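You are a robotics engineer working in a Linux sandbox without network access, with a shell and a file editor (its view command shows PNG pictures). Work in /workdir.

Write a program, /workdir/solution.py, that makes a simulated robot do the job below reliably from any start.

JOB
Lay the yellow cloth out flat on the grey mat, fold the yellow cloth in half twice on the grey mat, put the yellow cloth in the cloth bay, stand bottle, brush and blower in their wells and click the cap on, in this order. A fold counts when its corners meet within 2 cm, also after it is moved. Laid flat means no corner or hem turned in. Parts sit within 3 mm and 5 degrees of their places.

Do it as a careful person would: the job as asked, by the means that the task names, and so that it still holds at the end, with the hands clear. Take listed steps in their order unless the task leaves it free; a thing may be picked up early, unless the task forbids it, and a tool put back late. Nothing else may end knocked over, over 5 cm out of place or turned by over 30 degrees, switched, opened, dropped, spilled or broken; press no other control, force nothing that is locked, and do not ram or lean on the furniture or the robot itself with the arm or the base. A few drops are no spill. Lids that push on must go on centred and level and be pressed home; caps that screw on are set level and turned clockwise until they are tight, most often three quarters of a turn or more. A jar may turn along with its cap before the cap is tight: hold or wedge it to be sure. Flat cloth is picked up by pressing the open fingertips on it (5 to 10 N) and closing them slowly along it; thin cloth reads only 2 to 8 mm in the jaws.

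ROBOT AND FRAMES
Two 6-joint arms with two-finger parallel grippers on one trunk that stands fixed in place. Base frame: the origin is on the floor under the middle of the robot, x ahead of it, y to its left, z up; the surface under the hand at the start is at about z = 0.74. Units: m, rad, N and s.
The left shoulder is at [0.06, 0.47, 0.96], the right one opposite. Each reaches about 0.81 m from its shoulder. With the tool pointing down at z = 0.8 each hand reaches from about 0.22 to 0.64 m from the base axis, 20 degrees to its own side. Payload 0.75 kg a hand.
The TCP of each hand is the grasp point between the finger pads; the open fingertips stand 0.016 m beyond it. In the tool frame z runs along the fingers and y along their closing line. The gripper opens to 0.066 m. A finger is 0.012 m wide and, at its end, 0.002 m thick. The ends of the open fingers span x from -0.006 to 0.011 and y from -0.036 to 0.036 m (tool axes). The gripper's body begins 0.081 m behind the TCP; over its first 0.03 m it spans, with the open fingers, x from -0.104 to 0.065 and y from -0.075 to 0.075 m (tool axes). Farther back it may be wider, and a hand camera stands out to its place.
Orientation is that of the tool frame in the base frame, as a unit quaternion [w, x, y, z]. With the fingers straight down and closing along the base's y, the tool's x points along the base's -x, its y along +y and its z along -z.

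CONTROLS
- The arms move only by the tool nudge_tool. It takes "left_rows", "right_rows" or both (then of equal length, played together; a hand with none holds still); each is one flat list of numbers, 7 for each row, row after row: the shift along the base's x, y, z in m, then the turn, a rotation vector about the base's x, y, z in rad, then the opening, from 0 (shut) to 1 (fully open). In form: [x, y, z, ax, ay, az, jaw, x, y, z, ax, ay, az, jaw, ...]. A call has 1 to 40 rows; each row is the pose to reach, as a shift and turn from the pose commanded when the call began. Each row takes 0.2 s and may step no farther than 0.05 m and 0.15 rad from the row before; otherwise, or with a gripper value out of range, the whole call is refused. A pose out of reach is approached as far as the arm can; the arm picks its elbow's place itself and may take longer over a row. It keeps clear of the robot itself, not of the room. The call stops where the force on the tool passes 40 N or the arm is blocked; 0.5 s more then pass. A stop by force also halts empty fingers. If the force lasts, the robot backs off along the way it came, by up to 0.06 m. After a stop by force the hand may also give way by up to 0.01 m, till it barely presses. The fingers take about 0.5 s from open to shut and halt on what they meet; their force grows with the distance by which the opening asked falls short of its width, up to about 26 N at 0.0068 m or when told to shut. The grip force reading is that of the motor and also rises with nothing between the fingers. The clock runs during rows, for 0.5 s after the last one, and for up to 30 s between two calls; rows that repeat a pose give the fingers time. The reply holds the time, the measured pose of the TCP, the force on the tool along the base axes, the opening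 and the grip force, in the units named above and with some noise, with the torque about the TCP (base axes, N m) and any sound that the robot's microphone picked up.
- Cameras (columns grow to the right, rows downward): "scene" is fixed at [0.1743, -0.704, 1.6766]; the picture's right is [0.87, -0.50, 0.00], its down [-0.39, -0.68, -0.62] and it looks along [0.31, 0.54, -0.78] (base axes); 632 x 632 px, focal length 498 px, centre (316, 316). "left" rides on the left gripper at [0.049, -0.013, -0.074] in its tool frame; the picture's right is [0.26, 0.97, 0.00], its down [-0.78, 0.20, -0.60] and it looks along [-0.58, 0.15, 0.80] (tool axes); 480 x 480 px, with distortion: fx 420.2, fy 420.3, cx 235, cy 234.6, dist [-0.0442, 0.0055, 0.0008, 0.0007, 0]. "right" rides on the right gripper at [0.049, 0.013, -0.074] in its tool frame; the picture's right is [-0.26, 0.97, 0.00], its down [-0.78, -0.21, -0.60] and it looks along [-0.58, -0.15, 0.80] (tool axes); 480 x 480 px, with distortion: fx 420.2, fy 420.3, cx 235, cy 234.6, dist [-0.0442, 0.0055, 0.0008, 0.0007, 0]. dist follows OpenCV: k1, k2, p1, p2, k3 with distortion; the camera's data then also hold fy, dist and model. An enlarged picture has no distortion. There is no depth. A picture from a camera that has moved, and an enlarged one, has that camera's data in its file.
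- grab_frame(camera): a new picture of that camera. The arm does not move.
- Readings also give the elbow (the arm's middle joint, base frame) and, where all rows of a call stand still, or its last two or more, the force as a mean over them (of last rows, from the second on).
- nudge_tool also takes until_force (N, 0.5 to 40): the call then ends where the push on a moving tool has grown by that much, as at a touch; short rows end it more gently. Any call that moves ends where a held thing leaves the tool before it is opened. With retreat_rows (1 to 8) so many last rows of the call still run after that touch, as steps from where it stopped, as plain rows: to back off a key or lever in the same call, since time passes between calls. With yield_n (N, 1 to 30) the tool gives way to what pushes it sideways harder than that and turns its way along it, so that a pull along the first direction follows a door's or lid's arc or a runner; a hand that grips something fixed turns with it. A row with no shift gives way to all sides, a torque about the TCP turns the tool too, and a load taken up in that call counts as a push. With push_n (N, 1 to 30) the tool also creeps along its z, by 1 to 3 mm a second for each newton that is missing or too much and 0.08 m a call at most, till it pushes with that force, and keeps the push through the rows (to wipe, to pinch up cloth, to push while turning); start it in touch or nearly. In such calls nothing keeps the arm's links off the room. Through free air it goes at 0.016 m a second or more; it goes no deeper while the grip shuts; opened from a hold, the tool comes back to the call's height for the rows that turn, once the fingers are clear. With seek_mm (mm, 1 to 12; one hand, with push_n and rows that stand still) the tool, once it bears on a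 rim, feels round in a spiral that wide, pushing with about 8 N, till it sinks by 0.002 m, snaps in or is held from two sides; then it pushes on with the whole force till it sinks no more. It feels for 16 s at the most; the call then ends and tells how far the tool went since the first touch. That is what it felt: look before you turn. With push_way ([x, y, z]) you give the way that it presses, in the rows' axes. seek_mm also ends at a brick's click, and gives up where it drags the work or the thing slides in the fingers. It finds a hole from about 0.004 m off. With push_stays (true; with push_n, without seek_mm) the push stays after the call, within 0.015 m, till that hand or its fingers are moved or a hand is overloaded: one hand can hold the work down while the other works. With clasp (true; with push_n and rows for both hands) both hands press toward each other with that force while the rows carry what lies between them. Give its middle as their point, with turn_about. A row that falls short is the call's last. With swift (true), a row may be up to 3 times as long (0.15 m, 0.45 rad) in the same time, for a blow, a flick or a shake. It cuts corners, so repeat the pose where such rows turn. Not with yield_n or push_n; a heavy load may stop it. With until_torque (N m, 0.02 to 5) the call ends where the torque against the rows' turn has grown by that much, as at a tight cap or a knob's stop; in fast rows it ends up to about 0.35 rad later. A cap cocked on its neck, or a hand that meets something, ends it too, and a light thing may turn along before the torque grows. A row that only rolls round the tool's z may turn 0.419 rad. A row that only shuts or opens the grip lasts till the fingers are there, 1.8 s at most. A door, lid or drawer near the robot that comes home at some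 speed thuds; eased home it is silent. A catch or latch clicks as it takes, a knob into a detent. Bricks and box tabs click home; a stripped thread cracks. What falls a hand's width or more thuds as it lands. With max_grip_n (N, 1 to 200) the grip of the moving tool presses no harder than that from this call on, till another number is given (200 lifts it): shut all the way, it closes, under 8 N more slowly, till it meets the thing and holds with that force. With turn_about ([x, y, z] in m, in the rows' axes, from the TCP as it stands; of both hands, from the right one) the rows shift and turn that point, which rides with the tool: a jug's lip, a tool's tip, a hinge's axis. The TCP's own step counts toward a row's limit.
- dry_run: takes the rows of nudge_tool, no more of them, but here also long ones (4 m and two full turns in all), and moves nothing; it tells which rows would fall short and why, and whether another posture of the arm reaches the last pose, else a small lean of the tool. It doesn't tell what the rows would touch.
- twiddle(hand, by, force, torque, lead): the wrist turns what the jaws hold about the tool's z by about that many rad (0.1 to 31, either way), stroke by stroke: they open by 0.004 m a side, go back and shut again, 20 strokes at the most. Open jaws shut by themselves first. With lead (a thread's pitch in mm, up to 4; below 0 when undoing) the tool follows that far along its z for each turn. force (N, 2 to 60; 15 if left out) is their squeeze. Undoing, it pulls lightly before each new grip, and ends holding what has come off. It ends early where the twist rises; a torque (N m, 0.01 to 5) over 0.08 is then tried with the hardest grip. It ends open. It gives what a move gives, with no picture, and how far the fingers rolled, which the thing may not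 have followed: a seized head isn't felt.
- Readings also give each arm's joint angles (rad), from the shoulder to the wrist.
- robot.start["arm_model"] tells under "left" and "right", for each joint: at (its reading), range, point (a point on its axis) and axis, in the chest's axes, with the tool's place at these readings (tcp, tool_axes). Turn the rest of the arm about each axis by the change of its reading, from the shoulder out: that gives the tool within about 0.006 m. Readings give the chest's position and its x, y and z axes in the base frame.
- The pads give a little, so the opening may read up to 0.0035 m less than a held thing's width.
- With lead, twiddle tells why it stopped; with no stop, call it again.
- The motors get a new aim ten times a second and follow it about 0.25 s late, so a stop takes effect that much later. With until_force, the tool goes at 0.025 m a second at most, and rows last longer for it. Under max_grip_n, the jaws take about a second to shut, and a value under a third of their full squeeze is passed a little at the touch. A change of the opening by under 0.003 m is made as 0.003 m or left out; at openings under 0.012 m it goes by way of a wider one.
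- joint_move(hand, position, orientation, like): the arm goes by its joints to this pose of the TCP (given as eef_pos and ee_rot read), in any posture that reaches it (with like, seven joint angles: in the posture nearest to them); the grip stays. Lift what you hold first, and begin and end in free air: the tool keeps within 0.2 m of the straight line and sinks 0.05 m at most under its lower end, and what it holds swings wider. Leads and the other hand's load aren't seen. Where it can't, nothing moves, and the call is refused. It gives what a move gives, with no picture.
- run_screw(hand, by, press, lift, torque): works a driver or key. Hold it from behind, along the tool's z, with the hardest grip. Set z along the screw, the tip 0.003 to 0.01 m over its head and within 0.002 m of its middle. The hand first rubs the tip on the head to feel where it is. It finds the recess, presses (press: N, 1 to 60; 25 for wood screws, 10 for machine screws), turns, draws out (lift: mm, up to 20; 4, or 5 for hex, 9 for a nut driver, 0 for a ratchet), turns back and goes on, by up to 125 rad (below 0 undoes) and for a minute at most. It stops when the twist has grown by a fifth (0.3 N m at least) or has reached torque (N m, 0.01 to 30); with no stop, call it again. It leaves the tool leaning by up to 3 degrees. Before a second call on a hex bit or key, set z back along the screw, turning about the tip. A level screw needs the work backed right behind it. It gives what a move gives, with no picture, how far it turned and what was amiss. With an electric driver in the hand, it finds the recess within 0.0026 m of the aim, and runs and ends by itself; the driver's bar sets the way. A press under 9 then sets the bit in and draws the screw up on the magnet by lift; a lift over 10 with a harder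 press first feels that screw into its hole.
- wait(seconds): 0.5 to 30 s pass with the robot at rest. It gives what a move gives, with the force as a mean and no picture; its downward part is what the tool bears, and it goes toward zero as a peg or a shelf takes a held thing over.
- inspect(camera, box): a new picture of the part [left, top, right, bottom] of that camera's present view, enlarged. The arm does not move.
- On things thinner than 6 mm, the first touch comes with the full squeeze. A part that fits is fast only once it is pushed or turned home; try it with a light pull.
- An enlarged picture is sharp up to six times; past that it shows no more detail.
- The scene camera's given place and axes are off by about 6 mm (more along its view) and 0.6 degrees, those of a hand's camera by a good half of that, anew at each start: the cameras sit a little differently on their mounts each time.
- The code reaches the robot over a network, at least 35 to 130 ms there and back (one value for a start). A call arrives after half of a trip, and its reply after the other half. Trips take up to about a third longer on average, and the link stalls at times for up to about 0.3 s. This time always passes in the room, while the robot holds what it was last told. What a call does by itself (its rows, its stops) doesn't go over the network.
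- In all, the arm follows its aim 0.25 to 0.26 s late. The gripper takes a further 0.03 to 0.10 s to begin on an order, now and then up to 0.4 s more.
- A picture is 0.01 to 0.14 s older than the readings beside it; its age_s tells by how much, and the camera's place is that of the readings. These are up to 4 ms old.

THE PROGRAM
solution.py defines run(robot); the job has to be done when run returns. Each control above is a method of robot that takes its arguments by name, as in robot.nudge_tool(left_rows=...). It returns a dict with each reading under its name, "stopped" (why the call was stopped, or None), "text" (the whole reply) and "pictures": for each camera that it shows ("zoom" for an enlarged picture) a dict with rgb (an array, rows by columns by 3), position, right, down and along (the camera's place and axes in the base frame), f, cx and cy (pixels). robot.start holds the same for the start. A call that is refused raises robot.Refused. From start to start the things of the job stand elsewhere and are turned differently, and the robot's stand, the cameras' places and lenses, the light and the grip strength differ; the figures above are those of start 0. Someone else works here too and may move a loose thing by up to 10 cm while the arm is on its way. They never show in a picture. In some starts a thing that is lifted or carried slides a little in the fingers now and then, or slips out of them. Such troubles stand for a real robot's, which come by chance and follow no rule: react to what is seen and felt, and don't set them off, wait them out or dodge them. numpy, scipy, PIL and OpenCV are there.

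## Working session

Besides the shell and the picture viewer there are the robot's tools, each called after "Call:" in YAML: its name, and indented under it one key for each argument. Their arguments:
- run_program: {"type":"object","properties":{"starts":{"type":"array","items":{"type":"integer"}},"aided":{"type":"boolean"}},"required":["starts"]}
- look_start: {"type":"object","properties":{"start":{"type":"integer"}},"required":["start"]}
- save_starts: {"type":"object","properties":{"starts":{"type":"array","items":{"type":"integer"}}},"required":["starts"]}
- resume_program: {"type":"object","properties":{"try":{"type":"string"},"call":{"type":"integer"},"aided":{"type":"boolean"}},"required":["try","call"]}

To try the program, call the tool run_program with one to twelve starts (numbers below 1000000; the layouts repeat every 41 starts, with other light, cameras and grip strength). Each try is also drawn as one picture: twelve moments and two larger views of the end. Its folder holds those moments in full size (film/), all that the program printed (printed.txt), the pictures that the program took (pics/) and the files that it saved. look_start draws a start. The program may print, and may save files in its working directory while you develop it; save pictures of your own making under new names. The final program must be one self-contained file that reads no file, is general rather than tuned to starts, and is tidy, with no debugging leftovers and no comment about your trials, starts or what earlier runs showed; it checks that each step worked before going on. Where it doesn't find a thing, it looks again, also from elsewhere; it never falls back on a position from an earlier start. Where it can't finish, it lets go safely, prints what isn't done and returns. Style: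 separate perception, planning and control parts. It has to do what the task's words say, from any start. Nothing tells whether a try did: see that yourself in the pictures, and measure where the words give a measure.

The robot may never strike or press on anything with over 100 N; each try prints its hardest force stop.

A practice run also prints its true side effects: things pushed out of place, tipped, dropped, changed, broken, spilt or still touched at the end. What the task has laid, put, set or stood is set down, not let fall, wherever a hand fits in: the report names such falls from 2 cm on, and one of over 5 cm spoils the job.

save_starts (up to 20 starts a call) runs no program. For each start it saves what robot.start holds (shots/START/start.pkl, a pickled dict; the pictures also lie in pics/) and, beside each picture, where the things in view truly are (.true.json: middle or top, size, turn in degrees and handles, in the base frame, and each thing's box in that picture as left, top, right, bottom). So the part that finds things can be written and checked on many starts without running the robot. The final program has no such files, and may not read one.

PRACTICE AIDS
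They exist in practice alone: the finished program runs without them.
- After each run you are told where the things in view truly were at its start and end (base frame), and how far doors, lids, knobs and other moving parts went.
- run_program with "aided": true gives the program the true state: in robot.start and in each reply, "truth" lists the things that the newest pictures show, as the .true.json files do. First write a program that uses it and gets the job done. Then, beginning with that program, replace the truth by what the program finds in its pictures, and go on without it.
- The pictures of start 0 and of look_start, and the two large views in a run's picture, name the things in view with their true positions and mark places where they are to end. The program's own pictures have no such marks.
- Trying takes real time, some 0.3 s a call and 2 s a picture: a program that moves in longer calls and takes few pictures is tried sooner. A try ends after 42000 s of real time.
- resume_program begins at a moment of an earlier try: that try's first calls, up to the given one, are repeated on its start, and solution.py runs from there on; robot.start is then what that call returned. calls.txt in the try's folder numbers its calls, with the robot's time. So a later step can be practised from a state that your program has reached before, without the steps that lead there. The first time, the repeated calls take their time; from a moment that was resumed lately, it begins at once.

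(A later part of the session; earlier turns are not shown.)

```bash
cd /workdir; cat src/n_cloth.py
```

```text
# ======================================================================================================
# Control: the cloth
# ======================================================================================================
class ClothWork:
    """Spreads, folds and stows the cloth."""

    def __init__(self, rig):
        self.rig, self.room, self.calibration = rig, rig.room, rig.calibration
        self.middle = self.calibration.mat([0.0, 0.3, TABLE])  # where the cloth is looked for first
        self.worn, self.opposite = [], False  # where corners were last let go, and whether they were opposite ones
        self.turned = False  # whether the last lay turned the cloth over, which leaves the held hem folded on top
        self.missed = LEVEL  # where a close look last failed to show a tip
        self.views = []  # each hand's last picture for an outline
        self.held = {}  # by hand: the bearing that the held tip points to, from the bearing that the hand faces

    # ------------------------------------------------------------------------------------------ looking
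    def outline(self, hands=HANDS, distance=0.46, z=TABLE + 0.002):
        """The cloth's outline, from as many pictures as it takes to see all round it."""
        rig, views = self.rig, []
        elsewhere = [self.calibration.mat([x, y, TABLE]) for x, y in ((0, 0), (0, 0.35), (0, -0.3), (0, 0.6), (0.25, 0.35))]
        targets = {hand: self.middle - 0.03 * unit(at_height(self.middle - SHOULDER[hand], 0)) for hand in hands}
        for tries in range(8):
            views += rig.sight(targets, distance, swing=0.4 * (tries % 3 - 1) * (tries > 1))
            outline = Outline(views, self.calibration, z)
            if not outline.found and not elsewhere:
                break
            wanted = [elsewhere.pop(0)] if not outline.found else [
                gap for gap in outline.gaps() if all(norm(gap - rig.tip(hand)) > 0.12 for hand in self.held)]
            if outline.found:
                self.middle, self.views = outline.centre, list({view.camera: view for view in views}.values())
                if not wanted or tries >= 3:
                    return outline
            targets = {min(hands, key=lambda hand: norm(point - SHOULDER[hand])): point for point in wanted[::-1]}
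        raise Failed("the cloth is not to be seen")

    def close_look(self, *hands, z=TABLE + 0.004):
        return Outline([self.rig.look(hand) for hand in hands], self.calibration, z)

    def turned_in(self, square):
        """The places of the corners that an enlarged picture shows cut short."""
        rig, places, self.angles = self.rig, set(), []
        for view, place in product(self.views + [rig.look("scene")], (0, 16, 32, 48)):
            corner = square.rim[place]
            if square.lack[place] < 0.02 and top_view(view, circle(*corner[:2], 0.012, TABLE, 6), self.calibration.arm)[1].all():
                angle = Outline([rig.magnify(view, corner)], self.calibration, detail=corner).bluntness(corner)
                self.angles.append((place, view.camera, angle))
                if angle is not None and angle > (2.27 if view.camera == "scene" else 2.53):
                    places.add(place)
        return sorted(places)

    # ------------------------------------------------------------------------------------------ holding
    def holds(self):
        return {hand: Hold.of(hand, self.rig.tool(hand)) for hand in self.held}

    def grips(self, hand):
        return 0.0006 < self.rig.opening[hand] < 0.012

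    def approach(self, holds, jaws=None):
        """Bring the hands over their holds, open unless `jaws` says otherwise; an idle hand gets out of the way."""
        goals = {hand: self.rig.arm(hand).joints(hover_over(hold)) for hand, hold in holds.items()}
        goals.update({hand: resting_joints(self.room, hand) for hand in HANDS if hand not in holds and hand not in self.held})
        self.rig.travel(goals, hold=1, jaws=jaws or {hand: 1.0 for hand in holds})

    def touch(self, holds, jaws, push):
        """From the hover, set the fingertips down and press."""
        rig = self.rig
        rig.glide({hand: [hold.pose.shifted(0.016 * UP)] for hand, hold in holds.items()}, 0.08, jaws=jaws)
        rig.settle({hand: hold.pose.shifted(0.013 * UP) for hand, hold in holds.items()}, 0.002, 2)
        rig.glide({hand: [hold.pose.shifted(0.002 * UP)] for hand, hold in holds.items()}, 0.05)
        rig.grip(jaws, 3, push_n=push, push_way=[0, 0, -1])

    def pinch(self, holds, jaws, push=6.0, rows=4):
        """Press the fingertips down and close them over so many rows."""
        rig = self.rig
        self.touch(holds, jaws, push)
        for _ in range(2):
            closing = {hand: [(1e-4 * (k % 2) * UP, LEVEL, max(0, rig.jaw[hand] * (1 - (k + 1) / rows))) for k in range(rows + 2)]
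                       for hand in holds}
            if not rig.send(closing):
                break
        self.held.update({hand: 0.0 for hand in holds})

    def slide_jaws(self, stays, jaw, rows, still=1, rise=0.0, lean=0.0, **options):
        """Open or shut the jaws while one finger keeps its place: the one on the side `stays`, by hand.

        Meanwhile that finger rises by `rise`, and the hand leans towards it by `lean`."""
        rig, tracks, jaws = self.rig, {}, {}
        times = np.minimum(1, np.arange(1, rows + still + 1) / rows)
        for hand, way in stays.items():
            start, first = Hold.of(hand, rig.tool(hand)), max(rig.jaw[hand], rig.opening[hand] / JAW_SPAN)
            side = np.sign(start.pose.r[:, 1] @ way)
            pivot = start.tip + side * max(first * JAW_SPAN, 0.003) / 2 * start.pose.r[:, 1]
            tracks[hand], jaws[hand] = [], first + times * (jaw - first)
            for t, opening in zip(times, jaws[hand] * JAW_SPAN):
                hold = start.at(start.tip, start.lean + lean * t ** 2 * way)
                hold = hold.at(pivot + t ** 2 * rise * UP - side * max(opening, 0.003) / 2 * hold.pose.r[:, 1])
                tracks[hand].append(rig.arm(hand).joints(hold.pose, rig.joints[hand]))
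            if any(q is None for q in tracks[hand]):
                raise Failed("the cloth is out of reach")
        return rig.play({hand: np.array(track) for hand, track in tracks.items()}, jaws, **options)

    def pinch_tips(self, tips, turn=0.0):
        """Pinch tips of the cloth, after a close look at each; a pinch that comes up empty is tried wider."""
        rig = self.rig
        joints = rig.joints if self.held else None
        plans = {hand: plan_tip_pinch(self.room, hand, tip, turn, joints) for hand, tip in tips.items()}
        if None in plans.values():
            raise Failed("a corner is out of reach")
        holds = {hand: plan[0] for hand, plan in plans.items()}
        self.approach(holds)
        for hand, tip in tips.items():
            close = Outline([rig.look(hand)], self.calibration)
            near = [other for other in (close.tips if close.found else []) if norm(other.point - tip.point) < 0.025]
            if near:
                shift = min(near, key=lambda other: norm(other.point - tip.point) - 0.01 * other.score).point - tip.point
                moved = holds[hand].at(holds[hand].tip + shift)
                holds[hand] = moved if rig.arm(hand).joints(moved.pose) is not None else holds[hand]
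            elif (not close.found or norm(close.points - tip.point).min() > 0.035) and norm(tip.point - self.missed) > 0.02:
                self.missed = tip.point
                raise Failed("the corner is no longer there")
        self.pinch(holds, {hand: tip.opening / JAW_SPAN for hand, tip in tips.items()})
        again = {hand: hold.at(hold.tip - 0.011 * tips[hand].out) for hand, hold in holds.items() if not self.grips(hand)}
        if again:
            rig.withdraw(again, 0.02)
            self.pinch(again, {hand: tips[hand].opening / JAW_SPAN + 0.12 for hand in again}, 8.0)
        if not all(self.grips(hand) for hand in holds):
            raise Failed("a pinch came up empty")
        self.held.update({hand: bearing(tip.out) - holds[hand].facing for hand, tip in tips.items()})

    def carry(self, stages, speed=0.14):
        """Move the holding hands through stages; fails if the cloth leaves one of them."""
        rig = self.rig
        poses = plan_carry(self.room, rig.joints, stages)
        for _ in range(3):
            stopped = rig.glide(poses, speed)
            if not all(self.grips(hand) for hand in poses):
                raise Failed("the cloth slipped out")
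            if not stopped:
                return
            reached = np.sum([[rig.tool(hand).gap(pose)[0] for pose in way] for hand, way in poses.items()], 0).argmin()
            poses = {hand: way[min(reached + 1, len(way) - 1):] for hand, way in poses.items()}
        raise Failed("the hands were stopped: " + stopped)

    def lay(self, ends, way, length, travel, trail, fullness=1.6, speed=0.11):
        """Lift the cloth clear, and lay it along `way` until the hands are at `ends`."""
        for less in np.arange(0, 0.12, 0.015):
            stages = lay_stages(ends, way, length, travel - less, trail, fullness)
            if can_hold(self.room, stages[0]):
                break
        rising = blend(self.holds(), stages[0], 0.15)
        self.carry([{hand: hold.at(at_height(hold.tip, stages[0][hand].tip[2])) for hand, hold in rising.items()}, stages[0]])
        self.rig.wait(0.8)
        self.carry(stages[1:], speed)

    def release(self, jaw, away=None):
        """Open the holding hands, each moving `away` meanwhile, and draw them back along their fingers."""
        rig, hands = self.rig, list(self.held)
        self.held = {}
        if away:
            rig.shift({hand: [away[hand]] for hand in hands}, 0.03, {hand: jaw for hand in hands})
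        else:
            rig.grip({hand: jaw for hand in hands}, 2)
        rig.withdraw(hands)

    def put_down(self):
        """After a failure: lower what is still held to the table, and let go."""
        empty = {hand: self.held.pop(hand) for hand in list(self.held) if not self.grips(hand)}
        if empty:
            self.rig.grip({hand: 0.5 for hand in empty})
            self.rig.withdraw(empty)
        if len(self.held) == 1:
            self.rig.rest(*(hand for hand in HANDS if hand not in self.held))
        holds = self.holds()
        if holds:
            middle = np.mean([hold.tip for hold in holds.values()], 0)
            height = middle[2] - TABLE
            goal = np.array([self.calibration.mat.p[0] - 0.08, 0.0 if len(holds) == 2 else -0.1 * SIDE[next(iter(holds))], 0.0])
            shift = at_height(goal - middle, 0) * min(1.0, height / 0.1) if height > 0.03 else LEVEL
            self.carry([{hand: hold.at(at_height(hold.tip + shift, TABLE + 0.012)) for hand, hold in holds.items()}])
            self.worn = [self.rig.tip(hand) for hand in holds]
            self.release(0.6)

    # ---------------------------------------------------------------------------------------- spreading
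    def span(self):
        return norm(self.rig.tip("left") - self.rig.tip("right"))

    def corner_holds(self, middle, way, span, height):
        """Holds for two corners that lead the cloth along `way`, each hand turned as its corner would have it."""
        holds = {}
        for hand, hold in self.holds().items():
            tip = at_height(middle - SIDE[hand] * span / 2 * LEFTWARD, TABLE + height)
            facing = hold.facing + wrap(bearing(way - SIDE[hand] * LEFTWARD) - hold.facing - self.held[hand])
            home = bearing(tip - SHOULDER[hand])
            holds[hand] = Hold(tip, np.clip(facing, home - 2.2, home + 2.2))
        return holds

    def take_from_heap(self, outline):
        """Draw the likeliest corner out to the right, and take the end of the hem that trails from it as well."""
        rig, mat = self.rig, self.calibration.mat
        hand, tip = first_corner(self.room, outline, self.worn)
        self.pinch_tips({hand: tip})
        place = np.array([mat.p[0] - 0.07, -0.03, TABLE])
        if hand == "left":
            self.drag("left", place + 0.012 * UP, 0.1)
            self.release(0.6)
            self.middle = place + 0.12 * LEFTWARD
            self.pinch_tips({"right": self.outline(["left"], 0.4).tip_near(place - 0.02 * LEFTWARD)})
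        for hang in (True,) if self.worn else (False, True):
            self.drag("right", place - (0.17 if hang else 0.07) * LEFTWARD + 0.07 * UP, 0.07, 0.5 * LEFTWARD, hang)
            self.middle = at_height(rig.tip("right") + 0.17 * LEFTWARD, TABLE)
            outline = self.outline(["left"], 0.42)
            tip = second_corner(self.room, outline, rig.tip("right"), rig.joints, hang)
            if tip is not None:
                self.pinch_tips({"left": tip})
                return outline
        raise Failed("no second corner is in reach")

    def drag(self, hand, goal, lift, lean=LEVEL, hang=False):
        """Lift a held tip and draw it to the goal, where it points to the right. With `hang`, the cloth first hangs from it."""
        hold = self.holds()[hand]
        home = bearing(goal - SHOULDER[hand])
        end = Hold(goal, np.clip(hold.facing + wrap(-np.pi / 2 - hold.facing - self.held[hand]), home - 1.9, home + 1.9), lean)
        if hang:
            self.lay({hand: end}, -LEFTWARD, 0.29, 0.36, 0.0, speed=0.16)
        else:
            ways = [hold.towards(end, t) for t in (0.25, 0.7)]
            self.carry([{hand: way.at(at_height(way.tip, TABLE + lift))} for way in ways] + [{hand: end}])

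    def stretch(self, middle, way):
        """Draw the two held corners apart until the cloth between them is taut. Gives their distance."""
        self.carry([self.corner_holds(middle, way, max(0.2, min(self.span(), 0.27)), 0.1)])
        for _ in range(10):
            before = self.span()
            self.rig.grip({"left": 0.0}, 10, push_n=3, push_way=[0, 1, 0])
            if not all(self.grips(hand) for hand in HANDS):
                raise Failed("the cloth slipped out")
            if self.span() < before + 0.006 or self.span() > 0.35:
                break
        return self.span()

    def spread_once(self, outline, square):
        """Take two corners, let the cloth hang from them, and lay it down again, with each face up in turn.

        What is turned under comes on top when the cloth is turned over, and there it unrolls as it trails."""
        if square is not None:
            candidates = side_candidates(outline, square, self.worn, self.turned)
        elif self.opposite:
            candidates = apex_candidates(outline, self.worn)
        elif not self.worn or Sheet(outline).excess(CLOTH_SIDE, STRIP_WIDTH) < 0.03:
            candidates = []  # an untouched heap, or doubled cloth that would stay so between two hands
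        else:
            candidates = edge_candidates(outline, self.worn, self.turned)
        tips, self.opposite = choose_pair(self.room, candidates), False
< truncated lines 255-299 >
...drag(self.room, outline, square, middle))
        self.worn, self.middle = [point + middle - square.pose.p for point in self.worn], middle

    def unskew(self, outline, square, skew):
        self.stroke(plan_unskew(self.room, outline, square, skew))

    def on_mat(self, points):
        return np.abs(self.calibration.mat.inv()(points)[:, :2]).max() < MAT_HALF + 0.003

    def spread(self, deadline):
        """Lay the cloth and tidy it, again and again, until it is flat on the mat. Gives its outline."""
        draws, unskews, way, laid_skew, curled = 0, 0, 1, None, 0
        while self.rig.clock < deadline:
            outline = self.outline()
            trusted = -unit(np.mean(self.worn, 0) - outline.centre) if self.worn and not draws else way * AHEAD
            square = Square(outline, trusted) if outline.area > 0.62 * CLOTH_SIDE ** 2 else None
            square = square if square is not None and square.support > 0.3 else None
            faults = square.faults(0.008 + 0.0007 * draws) if square else []
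            curls = self.turned_in(square) if square and square.support > 0.6 and not self.turned and curled < 2 else []
            faults += curls
            try:
                if (square is None or self.turned or square.support < 0.42 or curls and draws >= 2
                        or faults and square.lack.max() > (0.07, 0.05, 0.035, 0.02, 0)[min(draws, 4)]):
                    draws, unskews, way, laid_skew, curled = 0, 0, 1, None, curled + bool(curls and draws)
                    self.spread_once(outline, square)
                    continue
                laid_skew = square.skew if laid_skew is None else laid_skew
                excess = square.skew + np.clip(0.8 * laid_skew, -0.0175, 0.0175)  # some of the skew comes back in folding
                if faults or (not draws and square.lack.max() > 0.006) or (draws < 6 and not self.on_mat(outline.points)):
                    worst = square.rim[max(faults, key=lambda place: square.lack[place])] if faults and draws else LEVEL
                    goals = {way: draw_goal(self.room, square, way, 0.01 + 2 * square.lack.max()) for way in (1, -1)}
                    way = 1 if worst[0] < square.pose.p[0] else -1
                    way = way if way * (goals[way] - square.pose.p)[0] > 0.012 else -way
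                    draws += 1
                    self.draw(outline, square, goals[way])
                elif abs(excess) > 0.016 and unskews < 2:
                    unskews += 1
                    self.unskew(outline, square, excess + 0.019 * np.sign(excess))
                else:
                    return outline
            except Failed as trouble:
                print("spreading:", trouble)
                self.put_down()
        raise Failed("the cloth does not lie flat")

    # ------------------------------------------------------------------------------------------ folding
    def fold_first(self, outline):
        """Pinch the cloth at the middles of its left and right edges, lift it, turn it, and lay both halves down together.

        The strip then points at the robot, with its fold on the right."""
        sheet = Sheet(outline)
        near_right, far_right, far_left, near_left = sheet.corners
        edges = {"left": (near_left + far_left) / 2, "right": (near_right + far_right) / 2}
        points = {hand: edge + SIDE[hand] * 0.011 * sheet.across - 0.0035 * sheet.ahead for hand, edge in edges.items()}  # a pinch drifts ahead
        holds = plan_fold_pinches(self.room, points, np.pi / 2)
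        self.approach(holds)
        if self.close_look(*HANDS).overlap(outline) < 0.4:
            raise Failed("the cloth is no longer there")
        self.pinch(holds, {hand: 0.55 for hand in HANDS})
        self.rig.shift({hand: [0.012 * UP] for hand in HANDS}, 0.02)
        if not all(self.grips(hand) for hand in holds):
            raise Failed("a pinch came up empty")
        crease, turn = strip_place(self.room), wrap(np.pi - bearing(points["left"] - points["right"]))
        ends = {hand: Hold(crease + SIDE[hand] * self.span() / 2 * AHEAD + 0.008 * UP, hold.facing + turn) for hand, hold in holds.items()}
        self.lay(ends, -LEFTWARD, 0.142, 0.175, 0.45, 1.8)
        self.release(0.2, {hand: -0.004 * LEFTWARD for hand in HANDS})
        self.middle = crease + 0.065 * LEFTWARD

    def scoop(self, hand, scoop, skim):
        """From the hover, feel for the mat, skim over it in under the edge, and shut the upper finger on the cloth."""
        rig, floor = self.rig, 0.0
        rig.glide({hand: [scoop.pose(-0.016, 0.012)]}, 0.08)
        for _ in range(2):
            aim = floor - 0.003
            rig.glide({hand: [scoop.pose(-0.016, aim)]}, 0.04)
            floor = rig.tip(hand)[2] - scoop.pose(0, 0)(TIP)[2]
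            if floor > aim + 0.0015:
                break
        for depth in (-0.013, scoop.depth / 2, scoop.depth):
            rig.glide({hand: [scoop.pose(depth, floor + skim + 0.25 * max(0, depth - 0.008))]}, 0.03)
        if self.slide_jaws({hand: -scoop.inward}, 0.0, 4, still=2, rise=0.003):
            rig.grip({hand: 0.0}, 2)
        self.held[hand] = 0.0

    def clamp_corner(self, strip):
        """Clamp both layers of the strip's open near corner with the left hand. Gives the scoop, and where the corner is.

        They lie too flat for that, so the right hand first gathers them into an arch."""
        rig, way, across, corner = self.rig, strip.ahead, strip.across, strip.corners[3]
        spare = np.clip(2 * (strip.sides[3] - STRIP_WIDTH), 0, 0.012)  # how far one layer may lie short of the other
        for look in (True, False):
            scoop = plan_scoop(self.room, "left", corner + 0.029 * way, -across, way, 0.03 + spare, 0.014 + spare)
            helper = Hold(scoop.edge - (0.027 + scoop.depth) * across, bearing(across), 0.45 * across)
            if look:
                rig.travel({"left": rig.arm("left").joints(scoop.hover), "right": rig.arm("right").joints(hover_over(helper))},
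                           hold=1, jaws={"left": scoop.opening / JAW_SPAN, "right": 1.0})
                corner = self.close_look("right").corner(corner, -way, across)
                if corner is None:
                    raise Failed("the cloth is no longer there")
        self.touch({"right": helper}, {"right": 0.76}, 6.0)
        rig.grip({"right": 0.545}, 3)
        self.scoop("left", scoop, 0.001)
        rig.shift({"right": [0.006 * UP]}, 0.03)
        rig.grip({"right": 1.0})
        rig.withdraw(["right"])
        if not self.grips("left"):
            raise Failed("a clamp came up empty")
        self.v = dict(first=corner - strip.corners[3])
        return scoop, (corner + strip.corners[3]) / 2

    def fold_second(self, outline):
        """Turn the strip's near end over on to its far end, with a clamp on each side."""
        rig, strip = self.rig, Sheet(outline)
        way, across = strip.ahead, strip.across
        goal = outline.corner(strip.corners[2], way, across)
        goal = strip.corners[2] if goal is None else goal
        left, corner = self.clamp_corner(strip)
        tail = at_height(corner - rig.tip("left"), 0)
        right = Scoop(strip.corners[0] + 0.024 * way, across, way, 0.036, 0.03, slant=0.0)
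        self.pinch_edge("right", right.edge, across, right.opening / JAW_SPAN)
        apart = (rig.tip("left") - rig.tip("right")) @ across
        rig.glide({"left": [rig.tool("left").shifted(0.008 * UP + 0.004 * across)],
                   "right": [plan_lean_over(self.room, "right", rig.tip("right") + 0.012 * UP - self.taut * across, right)]}, 0.06)
        far = at_height(goal + (tail @ way + self.beyond) * way - (tail @ across - self.wider) * across, TABLE + self.high)
        line = rig.tip("right") - rig.tip("left")
        for back in np.arange(0, 0.04, 0.012):
            tips = {"left": far - back * way}
            tips["right"] = at_height(tips["left"] + (line @ across + 0.002) * across - (line @ way) * way, TABLE + 0.022)
            joints = {hand: rig.arm(hand).joints(rig.tool(hand).shifted(-back * way), rig.joints[hand]) for hand in HANDS}
            flips = {hand: joints[hand] is not None and plan_flip(self.room, hand, joints[hand], tips[hand], scoop)
                     for hand, scoop in zip(HANDS, (left, right))}
            if all(flips.values()):
                break
        else:
            raise Failed("the strip's far end is out of reach")
        self.v.update(back=back, tail=tail @ np.column_stack([way, across]), apart=apart, goal=goal - strip.corners[2])
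        if back:
            rig.shift({hand: [-back * way] for hand in HANDS}, 0.05)
        rig.glide({hand: poses[:13] for hand, poses in flips.items()}, 0.1)
        moved = self.creep(outline, goal, strip, back)
        for share in (1, 0.6, 0.3, 0):
            lasts = {hand: [pose.shifted(share * moved) for pose in poses[13:]] for hand, poses in flips.items()}
            if all(straight_path(rig.arm(hand), rig.joints[hand], poses) is not None for hand, poses in lasts.items()):
                break
        self.v.update(share=share * 0.001)
        rig.glide(lasts, 0.06)
        rig.settle({hand: poses[-1] for hand, poses in lasts.items()}, 0.0015, 2)
        if not all(self.grips(hand) for hand in HANDS):
            raise Failed("the cloth slipped out")
        self.let_out(left, right)
        self.middle = strip.centre + CLOTH_SIDE / 4 * way

    def creep(self, outline, corner, strip, back):
        """How much more than usual the strip's far corner has crept since the outline was seen, but for being drawn back."""
        view, way, across = self.rig.look("left"), strip.ahead, strip.across
        edge, drawn = corner - 0.055 * across, (back + 0.008) * way
        offsets = outline.offset(edge, way, 0.035), Outline([view], self.calibration, TABLE + 0.004).offset(edge - drawn, way, 0.035)
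        aside = side_offset(view, corner - drawn, way, across)
        return (0 if None in offsets else offsets[1] - offsets[0]) * way + (0 if aside is None else aside + 0.006) * across

    def let_out(self, left, right):
        """Let the folded side go first, then the corners."""
        self.slip_out("right", right, 0.022)
        self.slip_out("left", left, 0.004)
        self.rig.shift({hand: [0.028 * UP + share * left.inward for share in (0, -0.01, -0.02)] for hand in HANDS}, 0.06)
        self.rig.withdraw(HANDS, 0.03)

    def slip_out(self, hand, scoop, rise):
        """Open a clamp a little, and draw it out sideways."""
        del self.held[hand]
        self.slide_jaws({hand: -scoop.inward}, 0.25, 3)
        self.rig.shift({hand: [rise * UP - (scoop.depth + 0.016) * unit(at_height(self.rig.tool(hand).r[:, 2], 0))]}, 0.04)

    def pinch_edge(self, hand, edge, inward, jaw):
        """Press one fingertip on the cloth and keep it there, while the other pushes the edge against it."""
        rig = self.rig
        for push in (6.0, 5.0, 7.0):
            self.approach({hand: plan_edge_pinch(self.room, hand, edge, inward, jaw * JAW_SPAN)})
            offset = self.close_look(hand, z=TABLE + 0.008).offset(edge, -inward, 0.012)
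            if offset is None:
                raise Failed("the cloth is no longer there")
            self.touch({hand: plan_edge_pinch(self.room, hand, edge - offset * inward, inward, jaw * JAW_SPAN)}, {hand: jaw}, push)
            self.slide_jaws({hand: inward}, 0.0, 7, still=2, lean=0.2)
            if self.grips(hand):
                self.held[hand] = 0.0
                return
            rig.shift({hand: [0.006 * UP]}, 0.03, {hand: max(0.3, rig.opening[hand] / JAW_SPAN)})
            rig.withdraw([hand], 0.04)
        raise Failed("a pinch came up empty")

    # ------------------------------------------------------------------------------------------ stowing
    def clamp_square(self, square):
        """Clamp all layers of the folded cloth at its right edge, while the left hand holds it down if it can."""
        rig, edge = self.rig, (square.corners[0] + square.corners[1]) / 2
        scoop = plan_scoop(self.room, "right", edge, square.across, square.ahead, 0.048, 0.026)
        points = [edge + across * square.across - back * square.ahead for back in (0, 0.025, 0.05) for across in (0.11, 0.13)]
        pin = plan_pin(self.room, "left", points, -0.3 * square.across)
        aside = rig.arm("left").joints(hover_over(pin)) if pin else resting_joints(self.room, "left")
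        rig.travel({"right": rig.arm("right").joints(scoop.hover), "left": aside}, hold=1, jaws={"right": scoop.opening / JAW_SPAN, "left": 0.0})
        if self.close_look("right").offset(edge, -square.across, 0.04) is None:
            raise Failed("the cloth is no longer there")
        if pin:
            self.touch({"left": pin}, {"left": 0.0}, 5.0)
        for skim in (self.skim, -0.001, -0.002):
            if "right" in self.held:
                self.slip_out("right", scoop, 0.0)
                rig.glide({"right": [scoop.hover]}, 0.06, jaws={"right": scoop.opening / JAW_SPAN})
            self.scoop("right", scoop, skim)
            if 0.0025 < rig.opening["right"] < 0.006:  # the thickness of four layers
                break
        if pin:
            rig.withdraw(["left"], 0.08)
        if not self.grips("right"):
            raise Failed("a clamp came up empty")

    def stow(self, outline):
        """Take the folded cloth by its right edge, and draw it over the case's wall into the bay."""
        case, square = self.room.case, Sheet(outline)
        self.clamp_square(square)
        hold = self.holds()["right"]
        end = Hold(case.p, hold.facing + wrap(bearing(case.r[:, 1]) - bearing(square.across)))
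        top, last = CASE_TOP + self.low, -0.044
        way = ((0.15, top, 0.7), (0.06, top, 0.7), (0.01, CASE_TOP + 0.03, 0.6), (last + 0.015, CASE_TOP + 0.005, 0.5), (last, BAY_FLOOR + 0.012, 0.4))
        self.carry([{"right": hold.at(hold.tip - 0.03 * square.across + 0.02 * UP)}]
                   + [{"right": end.at(case([-0.003, y, z]), lean * case.r[:, 1])} for y, z, lean in way], 0.08)
        self.release(0.35, {"right": -0.006 * case.r[:, 1] + 0.004 * UP})
        self.middle = case([0, 0, TABLE])

    def take_back(self, outline):
        """Lift cloth that has come to lie badly on the case, and lay it on the mat."""
        case = self.room.case
        point = case(at_height(np.clip(case.inv()(outline.centre), -0.06, 0.06), BAY_FLOOR + 0.002))
        plan = plan_pinch(self.room, "right", point, 0.0, 1.6)
        if plan is None:
            raise Failed("the cloth is out of reach")
        self.approach({"right": plan[0]})
        self.pinch({"right": plan[0]}, {"right": 0.7})
        if not self.grips("right"):
            raise Failed("a pinch came up empty")
        self.drag("right", cloth_place(self.room, -1) + 0.012 * UP - 0.06 * LEFTWARD, 0.0, hang=True)
        self.release(0.6)
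        self.middle = cloth_place(self.room, -1)
```

```bash
cd /workdir; cat src/l_plan_cloth.py
```

```text
# ======================================================================================================
# Planning: holding and laying the cloth
# ======================================================================================================
LEANS = np.array([LEVEL] + [size * heading(k * np.pi / 6) for size in np.arange(0.08, 1.15, 0.08) for k in range(12)])


class Hold:
    """Where the fingertips are, the bearing that the hand faces, and the level vector that its fingers lean to."""

    def __init__(self, tip, facing, lean=LEVEL):
        self.tip, self.facing, self.lean = np.asarray(tip, float), facing, lean
        turn = rot_exp(np.cross(lean, UP)) @ tool_turn(facing)
        self.pose = Pose(self.tip - turn @ TIP, turn)

    @staticmethod
    def of(hand, pose):
        level = at_height(pose.r[:, 2], 0)
        lean = unit(level) * np.arctan2(norm(level), -pose.r[2, 2])
        home = bearing(pose.p - SHOULDER[hand])
        facing = bearing(-rot_exp(np.cross(UP, lean)) @ pose.r[:, 0])
        return Hold(pose(TIP), home + wrap(facing - home), lean)

    def at(self, tip, lean=None):
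        return Hold(tip, self.facing, self.lean if lean is None else lean)

    def towards(self, other, t):
        return Hold(*(a + t * (b - a) for a, b in zip((self.tip, self.facing, self.lean), (other.tip, other.facing, other.lean))))


def plan_pinch(room, hand, point, facing, slop=0.0, turn=0.0, joints=None, both_ways=True):
    """A hold with both fingertips level at the point, and its cost; None if there is none.

    The hand faces `facing` or its opposite within `slop`, and must be able to turn by `turn` afterwards."""
    home, options = bearing(point - SHOULDER[hand]), []
    for flip in (0, np.pi) if both_ways else (0,):
        for off in 0.15 * np.arange(-int(slop / 0.15), int(slop / 0.15) + 1):
            roll = wrap(facing + flip + off - home)
            twist = 0.12 * (abs(roll) + abs(roll + turn)) + 2 * max(0, abs(roll) - 2.2, abs(roll + turn) - 2.2)
            options += [(2 * abs(off) + abs(tilt) + twist, home + roll, tilt) for tilt in np.arange(-0.6, 0.85, 0.1)]
    for cost, facing, tilt in sorted(options):
        hold = Hold(point, facing, tilt * heading(facing))
        if all(room.admits(hand, pose, 0.045, 0.008, joints) is not None for pose in (hold.pose, hover_over(hold))):
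            return hold, cost
    return None


def hover_over(hold):
    return hold.pose.shifted(-0.05 * hold.pose.r[:, 2])


def plan_tip_pinch(room, hand, tip, turn=0.0, joints=None):
    """Pinch a tip from its two sides: a ridge that runs out to a corner does not curl it."""
    return plan_pinch(room, hand, tip.point - tip.depth * tip.out, bearing(tip.out), 0.95, turn, joints)


def plan_fold_pinches(room, points, turn, flips=(0, np.pi)):
    """Holds at two points that close across the line between them, leaned apart as far as the arms need."""
    inward = {hand: SIDE[hand] * unit(points["left"] - points["right"]) for hand in HANDS}
    options = {hand: [] for hand in HANDS}
    for hand, point in points.items():
        home = bearing(point - SHOULDER[hand])
        for roll in (wrap(bearing(inward[hand]) + flip - home) for flip in flips):
            twist = 0.12 * (abs(roll) + abs(roll + turn)) + 2 * max(0, abs(roll) - 2.4, abs(roll + turn) - 2.2)
            for lean in np.arange(-0.2, 0.95, 0.1):
                hold = Hold(point, home + roll, lean * inward[hand])
                ends = [room.admits(hand, pose, 0.04, 0.008) for pose in (hold.pose, hover_over(hold))]
                if all(q is not None for q in ends):
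                    options[hand].append((twist + (2 if hand == "left" else 1) * (abs(lean) + lean ** 2), hold, ends[0]))
    for left, right in sorted(product(*options.values()), key=lambda pair: pair[0][0] + pair[1][0]):
        if room.arms_apart({"left": left[2], "right": right[2]}) >= ARM_GAP + 0.015:
            return {"left": left[1], "right": right[1]}
    raise Failed("the cloth is out of reach")


def clear_hold(room, hand, hold, last=LEVEL, joints=None):
    """The hold, leaned no more than reach and clearance need; with the added lean and the joint readings."""
    for extra in LEANS[np.argsort(norm(LEANS) + 0.5 * norm(LEANS - last))]:
        leaned = hold.at(hold.tip, hold.lean + extra)
        q = room.admits(hand, leaned.pose, 0.022, 0.008, joints)
        if q is not None:
            return leaned, extra, q
    raise Failed(f"the {hand} hand cannot hold the cloth there")


def blend(first, last, t):
    """Holds on the way between two stages; two hands swing round their middle."""
    holds = {hand: first[hand].towards(hold, t) for hand, hold in last.items()}
    if len(holds) == 1:
        return holds
    a, b, now = (at_height(stage["left"].tip - stage["right"].tip, 0) for stage in (first, last, holds))
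    line = heading(bearing(a) + t * wrap(bearing(b) - bearing(a))) * ((1 - t) * norm(a) + t * norm(b))
    return {hand: hold.at(hold.tip - SIDE[hand] * (line - now) / 2) for hand, hold in holds.items()}


def plan_carry(room, joints, stages):
    """Poses that take the hands from their joint readings through stages of holds."""
    last = {hand: Hold.of(hand, room.calibration.arm[hand].tool(joints[hand])) for hand in stages[0]}
    poses, extras = {hand: [] for hand in last}, {hand: LEVEL for hand in last}
    for stage in stages:
        steps = 1 + int(max(max(norm(hold.tip - last[hand].tip) / 0.04, abs(hold.facing - last[hand].facing) / 0.25)
                            for hand, hold in stage.items()))
        for t in np.arange(1, steps + 1) / steps:
            holds = blend(last, stage, t)
            middle = np.mean([hold.tip for hold in holds.values()], 0)
            for apart in np.arange(0, 0.9, 0.12):
                found = {hand: clear_hold(room, hand, hold.at(hold.tip, hold.lean + apart * unit(at_height(middle - hold.tip, 0))),
                                          extras[hand], joints if len(holds) == 1 else None) for hand, hold in holds.items()}
                if len(holds) == 1 or room.arms_apart({hand: found[hand][2] for hand in HANDS}) >= ARM_GAP:
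                    break
            for hand, (hold, extras[hand], _) in found.items():
                poses[hand].append(hold.pose)
        last = stage
    return poses


def lay_stages(ends, way, length, travel, trail, fullness=1.6):
    """Stages that lay cloth, hanging `length` below the fingertips, along `way` and keep it taut meanwhile.

    Towards the end the fingers lean back at the cloth by `trail`."""
    angles = np.linspace(0, np.pi / 2, 9)
    curve = [(0.0, 1 + 0.03 / length)] + [(0.06 + 0.94 * np.sin(a) ** (2 / fullness), abs(np.cos(a)) ** (2 / fullness)) for a in angles]
    return [{hand: end.at(end.tip - travel * (1 - along) * way + high * length * UP, end.lean - trail * max(0, 1 - high) * way)
             for hand, end in ends.items()} for along, high in curve]


def can_hold(room, holds):
    try:
        return all(clear_hold(room, hand, hold) for hand, hold in holds.items())
    except Failed:
        return False


def edge_turn(tips):
    """The turn that brings the edge between the hands' tips across the robot."""
    return wrap(np.pi / 2 - bearing(tips["left"].point - tips["right"].point))


def freshness(tip, worn, turned=False):
    """Corners that were just held are pleated, or folded if the cloth was turned over, and better left to hang."""
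    return 1.0 if all(norm(tip.point - point) > 0.06 for point in worn) else 0.3 if turned else 0.75 if tip.square else 0.45


def edge_candidates(outline, worn, turned):
    """Pairs of tips, each with how likely they end one edge of the cloth and are good to hold."""
    pairs = []
    for a, b in permutations(outline.tips, 2):
        edge, span = outline.between(a, b), norm(b.point - a.point)
        if (0.23 if outline.area < 0.45 * CLOTH_SIDE ** 2 else 0.17) < span < 0.345 and len(edge) * outline.CELL < 1.5 * span:
            bulge = np.abs((edge - a.point) @ np.cross(unit(b.point - a.point), UP)).max()
            ends = np.prod([tip.score * (1 + 0.3 * tip.square) * freshness(tip, worn, turned) for tip in (a, b)])
            pairs.append((ends * np.clip((span - 0.05) / 0.24, 0, 1) * np.exp(-(bulge / 0.055) ** 2), a, b))
    return [pair for pair in pairs if pair[0] > 0.07]


def first_corner(room, outline, worn):
    """The hand and the tip to draw a heap out by. Of an untouched heap, the tip that sticks out most at its near side."""
    options = []
    for tip, hand in product(outline.tips, HANDS):
        plan = plan_tip_pinch(room, hand, tip)
        if plan and worn:
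            options.append((tip.score * freshness(tip, worn) * np.exp(-0.3 * plan[1]) * (1.3 if hand == "right" else 1), hand, tip))
        elif plan:
            sticks_out = (tip.point - outline.centre) @ heading(2.8)
            options.append((np.sqrt(tip.score) * np.exp(sticks_out / 0.04) * (1.3 if hand == "left" else 1), hand, tip))
    if not options:
        raise Failed("no corner of the cloth is in reach")
    return max(options, key=lambda option: option[0])[1:]


def second_corner(room, outline, held, joints, hung):
    """The tip for the left hand, while the right holds cloth that trails from it; or None.

    The end of the near hem is preferred. Once the cloth has hung, its farthest point is a corner for certain."""
    held, options = at_height(held, TABLE), []
    farthest = outline.tip_near(outline.points[norm(outline.points - held).argmax()])
    for tip in outline.tips + [farthest] if hung else [outline.tip_towards(heading(2.65))]:
        apart = norm(tip.point - held)
        plan = apart > 0.13 and plan_tip_pinch(room, "left", tip, 0.0, joints)
        if plan:
            worth = np.sqrt(tip.score) * np.exp(-(max(0, apart - 0.27) / 0.06) ** 2) * np.interp((tip.point - held)[0], [0.04, 0.12], [1, 0.35])
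            options.append(((max(worth, 0.55) if tip is farthest or not hung else worth) * np.exp(-0.3 * plan[1]), tip))
    return max((option for option in options if option[0] > 0.03), key=lambda option: option[0], default=(0, None))[1]


def apex_candidates(outline, ends):
    """With two opposite corners lying at `ends`: each of them with the point that lies farthest off their line."""
    offsets = (outline.points - ends[0]) @ np.cross(unit(ends[1] - ends[0]), UP)
    ends = [outline.tip_near(end) for end in ends]
    apexes = [outline.tip_near(outline.points[k]) for k in (offsets.argmin(), offsets.argmax()) if abs(offsets[k]) > 0.06]
    return [(abs(offsets[apex.index]) * (0.5 + apex.score) * (0.5 + end.score), apex, end)
            for apex in apexes for end in ends if 0.15 < norm(apex.point - end.point) < 0.345]


def choose_pair(room, candidates):
    """The best of the pairs of tips that the hands can take, by hand; or None."""
    best = (0.0, None)
    for quality, a, b in sorted(candidates, key=lambda pair: -pair[0]):
        for tips in ({"left": a, "right": b}, {"left": b, "right": a}):
            turn = edge_turn(tips)
            if abs(turn) < 2.0 and quality > best[0]:
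                plans = [plan_tip_pinch(room, hand, tip, turn) for hand, tip in tips.items()]
                if None not in plans and room.arms_apart({hand: room.calibration.arm[hand].joints(plan[0].pose)
                                                          for hand, plan in zip(tips, plans)}) > ARM_GAP:
                    value = quality * np.exp(-0.12 * (abs(turn) + plans[0][1] + plans[1][1]))
                    best = max(best, (value, tips), key=lambda option: option[0])
    return best[1]


def side_candidates(outline, square, worn, turned):
    """The ends of each side of a cloth that lies about square, with how good they are to hold."""
    tips = [outline.tip_near(outline.points[norm(outline.points - corner).argmin()]) for corner in square.corners]
    worth = [np.exp(-norm(tip.point - corner) / 0.035) * freshness(tip, worn, turned) for tip, corner in zip(tips, square.corners)]
    return [(worth[k - 1] * worth[k], tips[k - 1], tips[k]) for k in range(4)]


def plan_stroke(room, hand, start, end, leaning=LEVEL):
    """Holds for the shut fingertips at both ends of a stroke, leaned about as asked; or None."""
    home = bearing(start - SHOULDER[hand])
    facing = home + wrap(bearing(end - start) + np.pi / 2 - home, np.pi)
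    for lean in leaning + LEANS[norm(LEANS + leaning) < 0.9]:
        first, last = Hold(start, facing, lean), Hold(end, facing, lean)
        if all(room.admits(hand, pose, 0.0, 0.005) is not None for hold in (last, first) for pose in (hold.pose, hover_over(hold))):
            return first, last
    return None


def plan_pin(room, hand, points, leaning):
    """A hold for the shut fingertips to keep the cloth down with, at the first of the points in reach; or None."""
    strokes = (plan_stroke(room, hand, point, point + 1e-4 * LEFTWARD, leaning) for point in points)
    return next((stroke[0] for stroke in strokes if stroke), None)


def stroke_start(outline, square, corner):
    """Where a fingertip has a firm hold on the cloth beside a corner."""
    return outline.points[norm(outline.points - square.corners[corner]).argmin()] - 0.028 * square.outward(16 * corner)


def plan_drag(room, outline, square, middle):
    """Strokes beside the two leading corners that draw the cloth ahead or back, until it lies squared up at `middle`."""
    mat, way, strokes = room.calibration.mat, np.sign((middle - square.pose.p)[0]), {}
    for hand, corner in zip(HANDS, (2, 1) if way > 0 else (3, 0)):
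        start = stroke_start(outline, square, corner)
        end = middle + mat.r @ ([way * CLOTH_SIDE / 2, -SIDE[hand] * (CLOTH_SIDE / 2 + 0.001), 0] + square.pose.r.T @ (start - square.corners[corner]))
        options = (plan_stroke(room, hand, start - inset * AHEAD, end - inset * AHEAD) for inset in way * np.arange(0, 0.06, 0.006))
        strokes[hand] = next((stroke for stroke in options if stroke), None)
    if None in strokes.values():
        raise Failed("the cloth's corners are out of reach")
    return strokes


def plan_unskew(room, outline, square, skew):
    """Strokes that draw two opposite corners apart, so far as to take this much skew out of the cloth."""
    length, strokes = CLOTH_SIDE * abs(skew) / np.sqrt(8), {}
    for hand, corner in zip(HANDS, (3, 1) if skew > 0 else (2, 0)):
        start, out = stroke_start(outline, square, corner), square.outward(16 * corner)
        options = (plan_stroke(room, hand, start - inset * AHEAD, start + length * out - inset * AHEAD) for inset in np.arange(0, 0.08, 0.008))
        strokes[hand] = next((stroke for stroke in options if stroke), None)
    if None in strokes.values():
        raise Failed("the cloth's corners are out of reach")
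    return strokes


class Clamp:
    """A hand that comes from the side, for a grip on the cloth's two faces.

    The fingers lean by `lean` to the bearing `azimuth`; with `roll` at a quarter turn, one is over the other."""

    def __init__(self, tip, azimuth, lean, roll):
        self.tip, self.azimuth, self.lean, self.roll = tip, azimuth, lean, roll
        self.pose = Hold(tip, azimuth + roll, lean * heading(azimuth)).pose

    @staticmethod
    def of(hand, pose):
        hold = Hold.of(hand, pose)
        return Clamp(hold.tip, bearing(hold.lean), norm(hold.lean), wrap(hold.facing - bearing(hold.lean)))


class Scoop:
    """The way of a clamp's lower fingertip in under an edge, near the end of a strip that runs along `way`."""

    def __init__(self, edge, inward, way, opening, depth, lean=0.8, slant=0.15):
        self.edge, self.inward, self.way, self.opening, self.depth = edge, inward, way, opening, depth
        self.lean, self.slant, self.along = lean, slant, np.cos(slant) * inward - np.sin(slant) * way

    def pose(self, depth, height):
        """With the lower fingertip so far inside the edge, and so high over the table."""
        upper = np.cos(self.lean) * self.along + np.sin(self.lean) * UP
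        tip = at_height(self.edge + depth * self.inward, TABLE + height) + (self.opening / 2 + 0.002) * upper
        return Clamp(tip, bearing(self.along), self.lean, np.sign(np.cross(self.inward, self.way)[2]) * np.pi / 2).pose

    @property
    def hover(self):
        return self.pose(-0.025, 0.035)


def plan_scoop(room, hand, *place):
    """The scoop with the first lean and slant that the arm can make."""
    for slant, lean in product((0.15, 0.0, 0.3, -0.15, -0.3), (0.8, 0.7)):
        scoop = Scoop(*place, lean, slant)
        if all(room.admits(hand, pose, scoop.opening, 0.0) is not None
               for pose in (scoop.pose(-0.016, 0.003), scoop.pose(scoop.depth, 0.003), scoop.hover)):
            return scoop
    raise Failed("the cloth's edge is out of reach")


def plan_lean_over(room, hand, tip, scoop):
    """The pose of a clamp like that of a scoop, with its fingertips at a point; leaned as far as the arm can."""
    for lean, slant in product((0.8, 0.7, 0.6), (0.0, 0.15, -0.15, 0.3, -0.3)):
        pose = Clamp(tip, bearing(np.cos(slant) * scoop.inward - np.sin(slant) * scoop.way), lean,
                     np.sign(np.cross(scoop.inward, scoop.way)[2]) * np.pi / 2).pose
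        if room.admits(hand, pose, 0.004, 0.0) is not None:
            return pose
    raise Failed("the cloth's edge is out of reach")


def flip_poses(first, last, count=16):
    """Poses on a high arc from one clamp to another, rolling over on the way."""
    poses = []
    for t in np.arange(1, count + 1) / count:
        cosine, sine = np.cos(np.pi * t), abs(np.sin(np.pi * t))
        along, high = 0.5 - 0.5 * np.sign(cosine) * abs(cosine) ** 1.54, sine ** 1.54
        rolled = 0.5 + 0.5 * np.sign(2 * t - 1) * abs(2 * t - 1) ** 1.3
        poses.append(Clamp(first.tip + along * (last.tip - first.tip) + (0.5 * high * norm(last.tip - first.tip) + 0.006 * sine) * UP,
                           first.azimuth + along * wrap(last.azimuth - first.azimuth),
                           first.lean + t * (last.lean - first.lean) + 0.3 * high, first.roll + rolled * (last.roll - first.roll)).pose)
    return poses


def plan_flip(room, hand, q, tip, scoop):
    """Poses that take a clamp from the joint readings q to `tip` and turn it over, as fully as the arm can; or None."""
    arm = room.calibration.arm[hand]
    first = Clamp.of(hand, arm.tool(q))
    options = product(np.arange(-0.1, 0.75, 0.1), (0.75, 0.85, 0.95, 1.05), np.arange(0, 0.75, 0.1))
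    for slant, lean, short in sorted(options, key=lambda how: abs(how[0] - scoop.slant) + 0.5 * abs(how[1] - 0.85) + 0.8 * how[2]):
        last = Clamp(tip, bearing(np.cos(slant) * scoop.inward + np.sin(slant) * scoop.way), lean,
                     first.roll + np.sign(first.roll) * (np.pi - short))
        end = arm.joints(last.pose)
        if end is None or abs(end[5]) > 2.85 or arm.joints(last.pose.shifted(0.015 * unit(at_height(tip - SHOULDER[hand], 0)))) is None:
            continue
        if room.clearance(hand, end, 0.02) > 0.003:
            poses = flip_poses(first, last)
            path = straight_path(arm, q, poses)
            if path is not None and min(room.clearance(hand, step, 0.003) for step in path[::2]) > 0:
                return poses
    return None


def plan_edge_pinch(room, hand, edge, inward, opening):
    """A hold with one fingertip on the table before a thick edge, and the other on top of the cloth."""
    home = bearing(edge - SHOULDER[hand])
    facing = home + wrap(bearing(inward) + np.pi / 2 - home, np.pi)
    for tilt in sorted(np.arange(-0.5, 0.7, 0.1), key=abs):
        hold = Hold(edge + (opening / 2 - 0.008) * inward + 0.003 * UP, facing, (0.02 + 0.006 / opening) * inward + tilt * heading(facing))
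        if all(room.admits(hand, pose, opening, 0.005) is not None for pose in (hold.pose.shifted(0.03 * inward), hover_over(hold), hold.pose)):
            return hold
    raise Failed("the cloth's edge is out of reach")


def room_ahead(room, ys, gap):
    """How far ahead cloth may come at these places across the robot, with a gap to the leaflet."""
    normal, foot = room.leaflet.r[:, 0], room.leaflet.p
    return min(foot[0] - (gap + (y - foot[1]) * normal[1]) / normal[0] for y in ys)


def cloth_place(room, way):
    """The farthest (way 1) or nearest (-1) place for the flat cloth's middle: on the mat, and where both hands reach."""
    mat = room.calibration.mat
    y = mat.p[1] + np.clip(0.3 * (-0.055 - mat.p[1]), -0.022, 0.022)
    reached = SHOULDER["left"][0] + np.sqrt(0.69 ** 2 - (SHOULDER["left"][1] - y - CLOTH_SIDE / 2 + 0.02) ** 2) + 0.03
    far = min(mat.p[0] + 0.03, max(mat.p[0] - 0.022, reached - CLOTH_SIDE / 2),
              room_ahead(room, y + CLOTH_SIDE / 2 * np.array([1, -1]), 0.018) - CLOTH_SIDE / 2)
    return np.array([max(far, mat.p[0] - 0.029) if way > 0 else mat.p[0] - 0.034, y, TABLE])


def lay_places(room, way):
    """Where the middle between the hands may end a lay along `way`, with the length of their way there; the best first."""
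    mat = room.calibration.mat
    if way[0] < 0:
        y, x = cloth_place(room, -1)[1], max(mat.p[0] - 0.185, 0.258)
        return [(np.array([x, y, 0]), min(0.34, room_ahead(room, (y - 0.15, y + 0.15), 0.01) - x))]
    y = np.clip(-0.04, mat.p[1] - 0.03, mat.p[1] + 0.045)
    return [(np.array([x, y, 0]), x - 0.262) for x in min(0.605, room_ahead(room, (y - 0.15, y + 0.15), 0.04)) - np.arange(0, 0.08, 0.015)]


def draw_goal(room, square, way, length):
    """Where to draw the cloth to; for a draw of this length back towards the robot it may leave the mat."""
    goal = cloth_place(room, way)
    if way < 0:
        goal[0] = max(min(goal[0], square.pose.p[0] - length), goal[0] - 0.028, 0.392)
    return goal


def strip_place(room):
    """Where the middle of the first fold is to lie, for the strip to be on the mat and both its ends in reach."""
    mat = room.calibration.mat
    y = min(-0.125, mat.p[1] + 0.048)
    x = min(0.44, room_ahead(room, (y, y + CLOTH_SIDE / 2), 0.035) - CLOTH_SIDE / 2)
    return np.array([max(x, mat.p[0] - 0.04, 0.405), y, TABLE])
```

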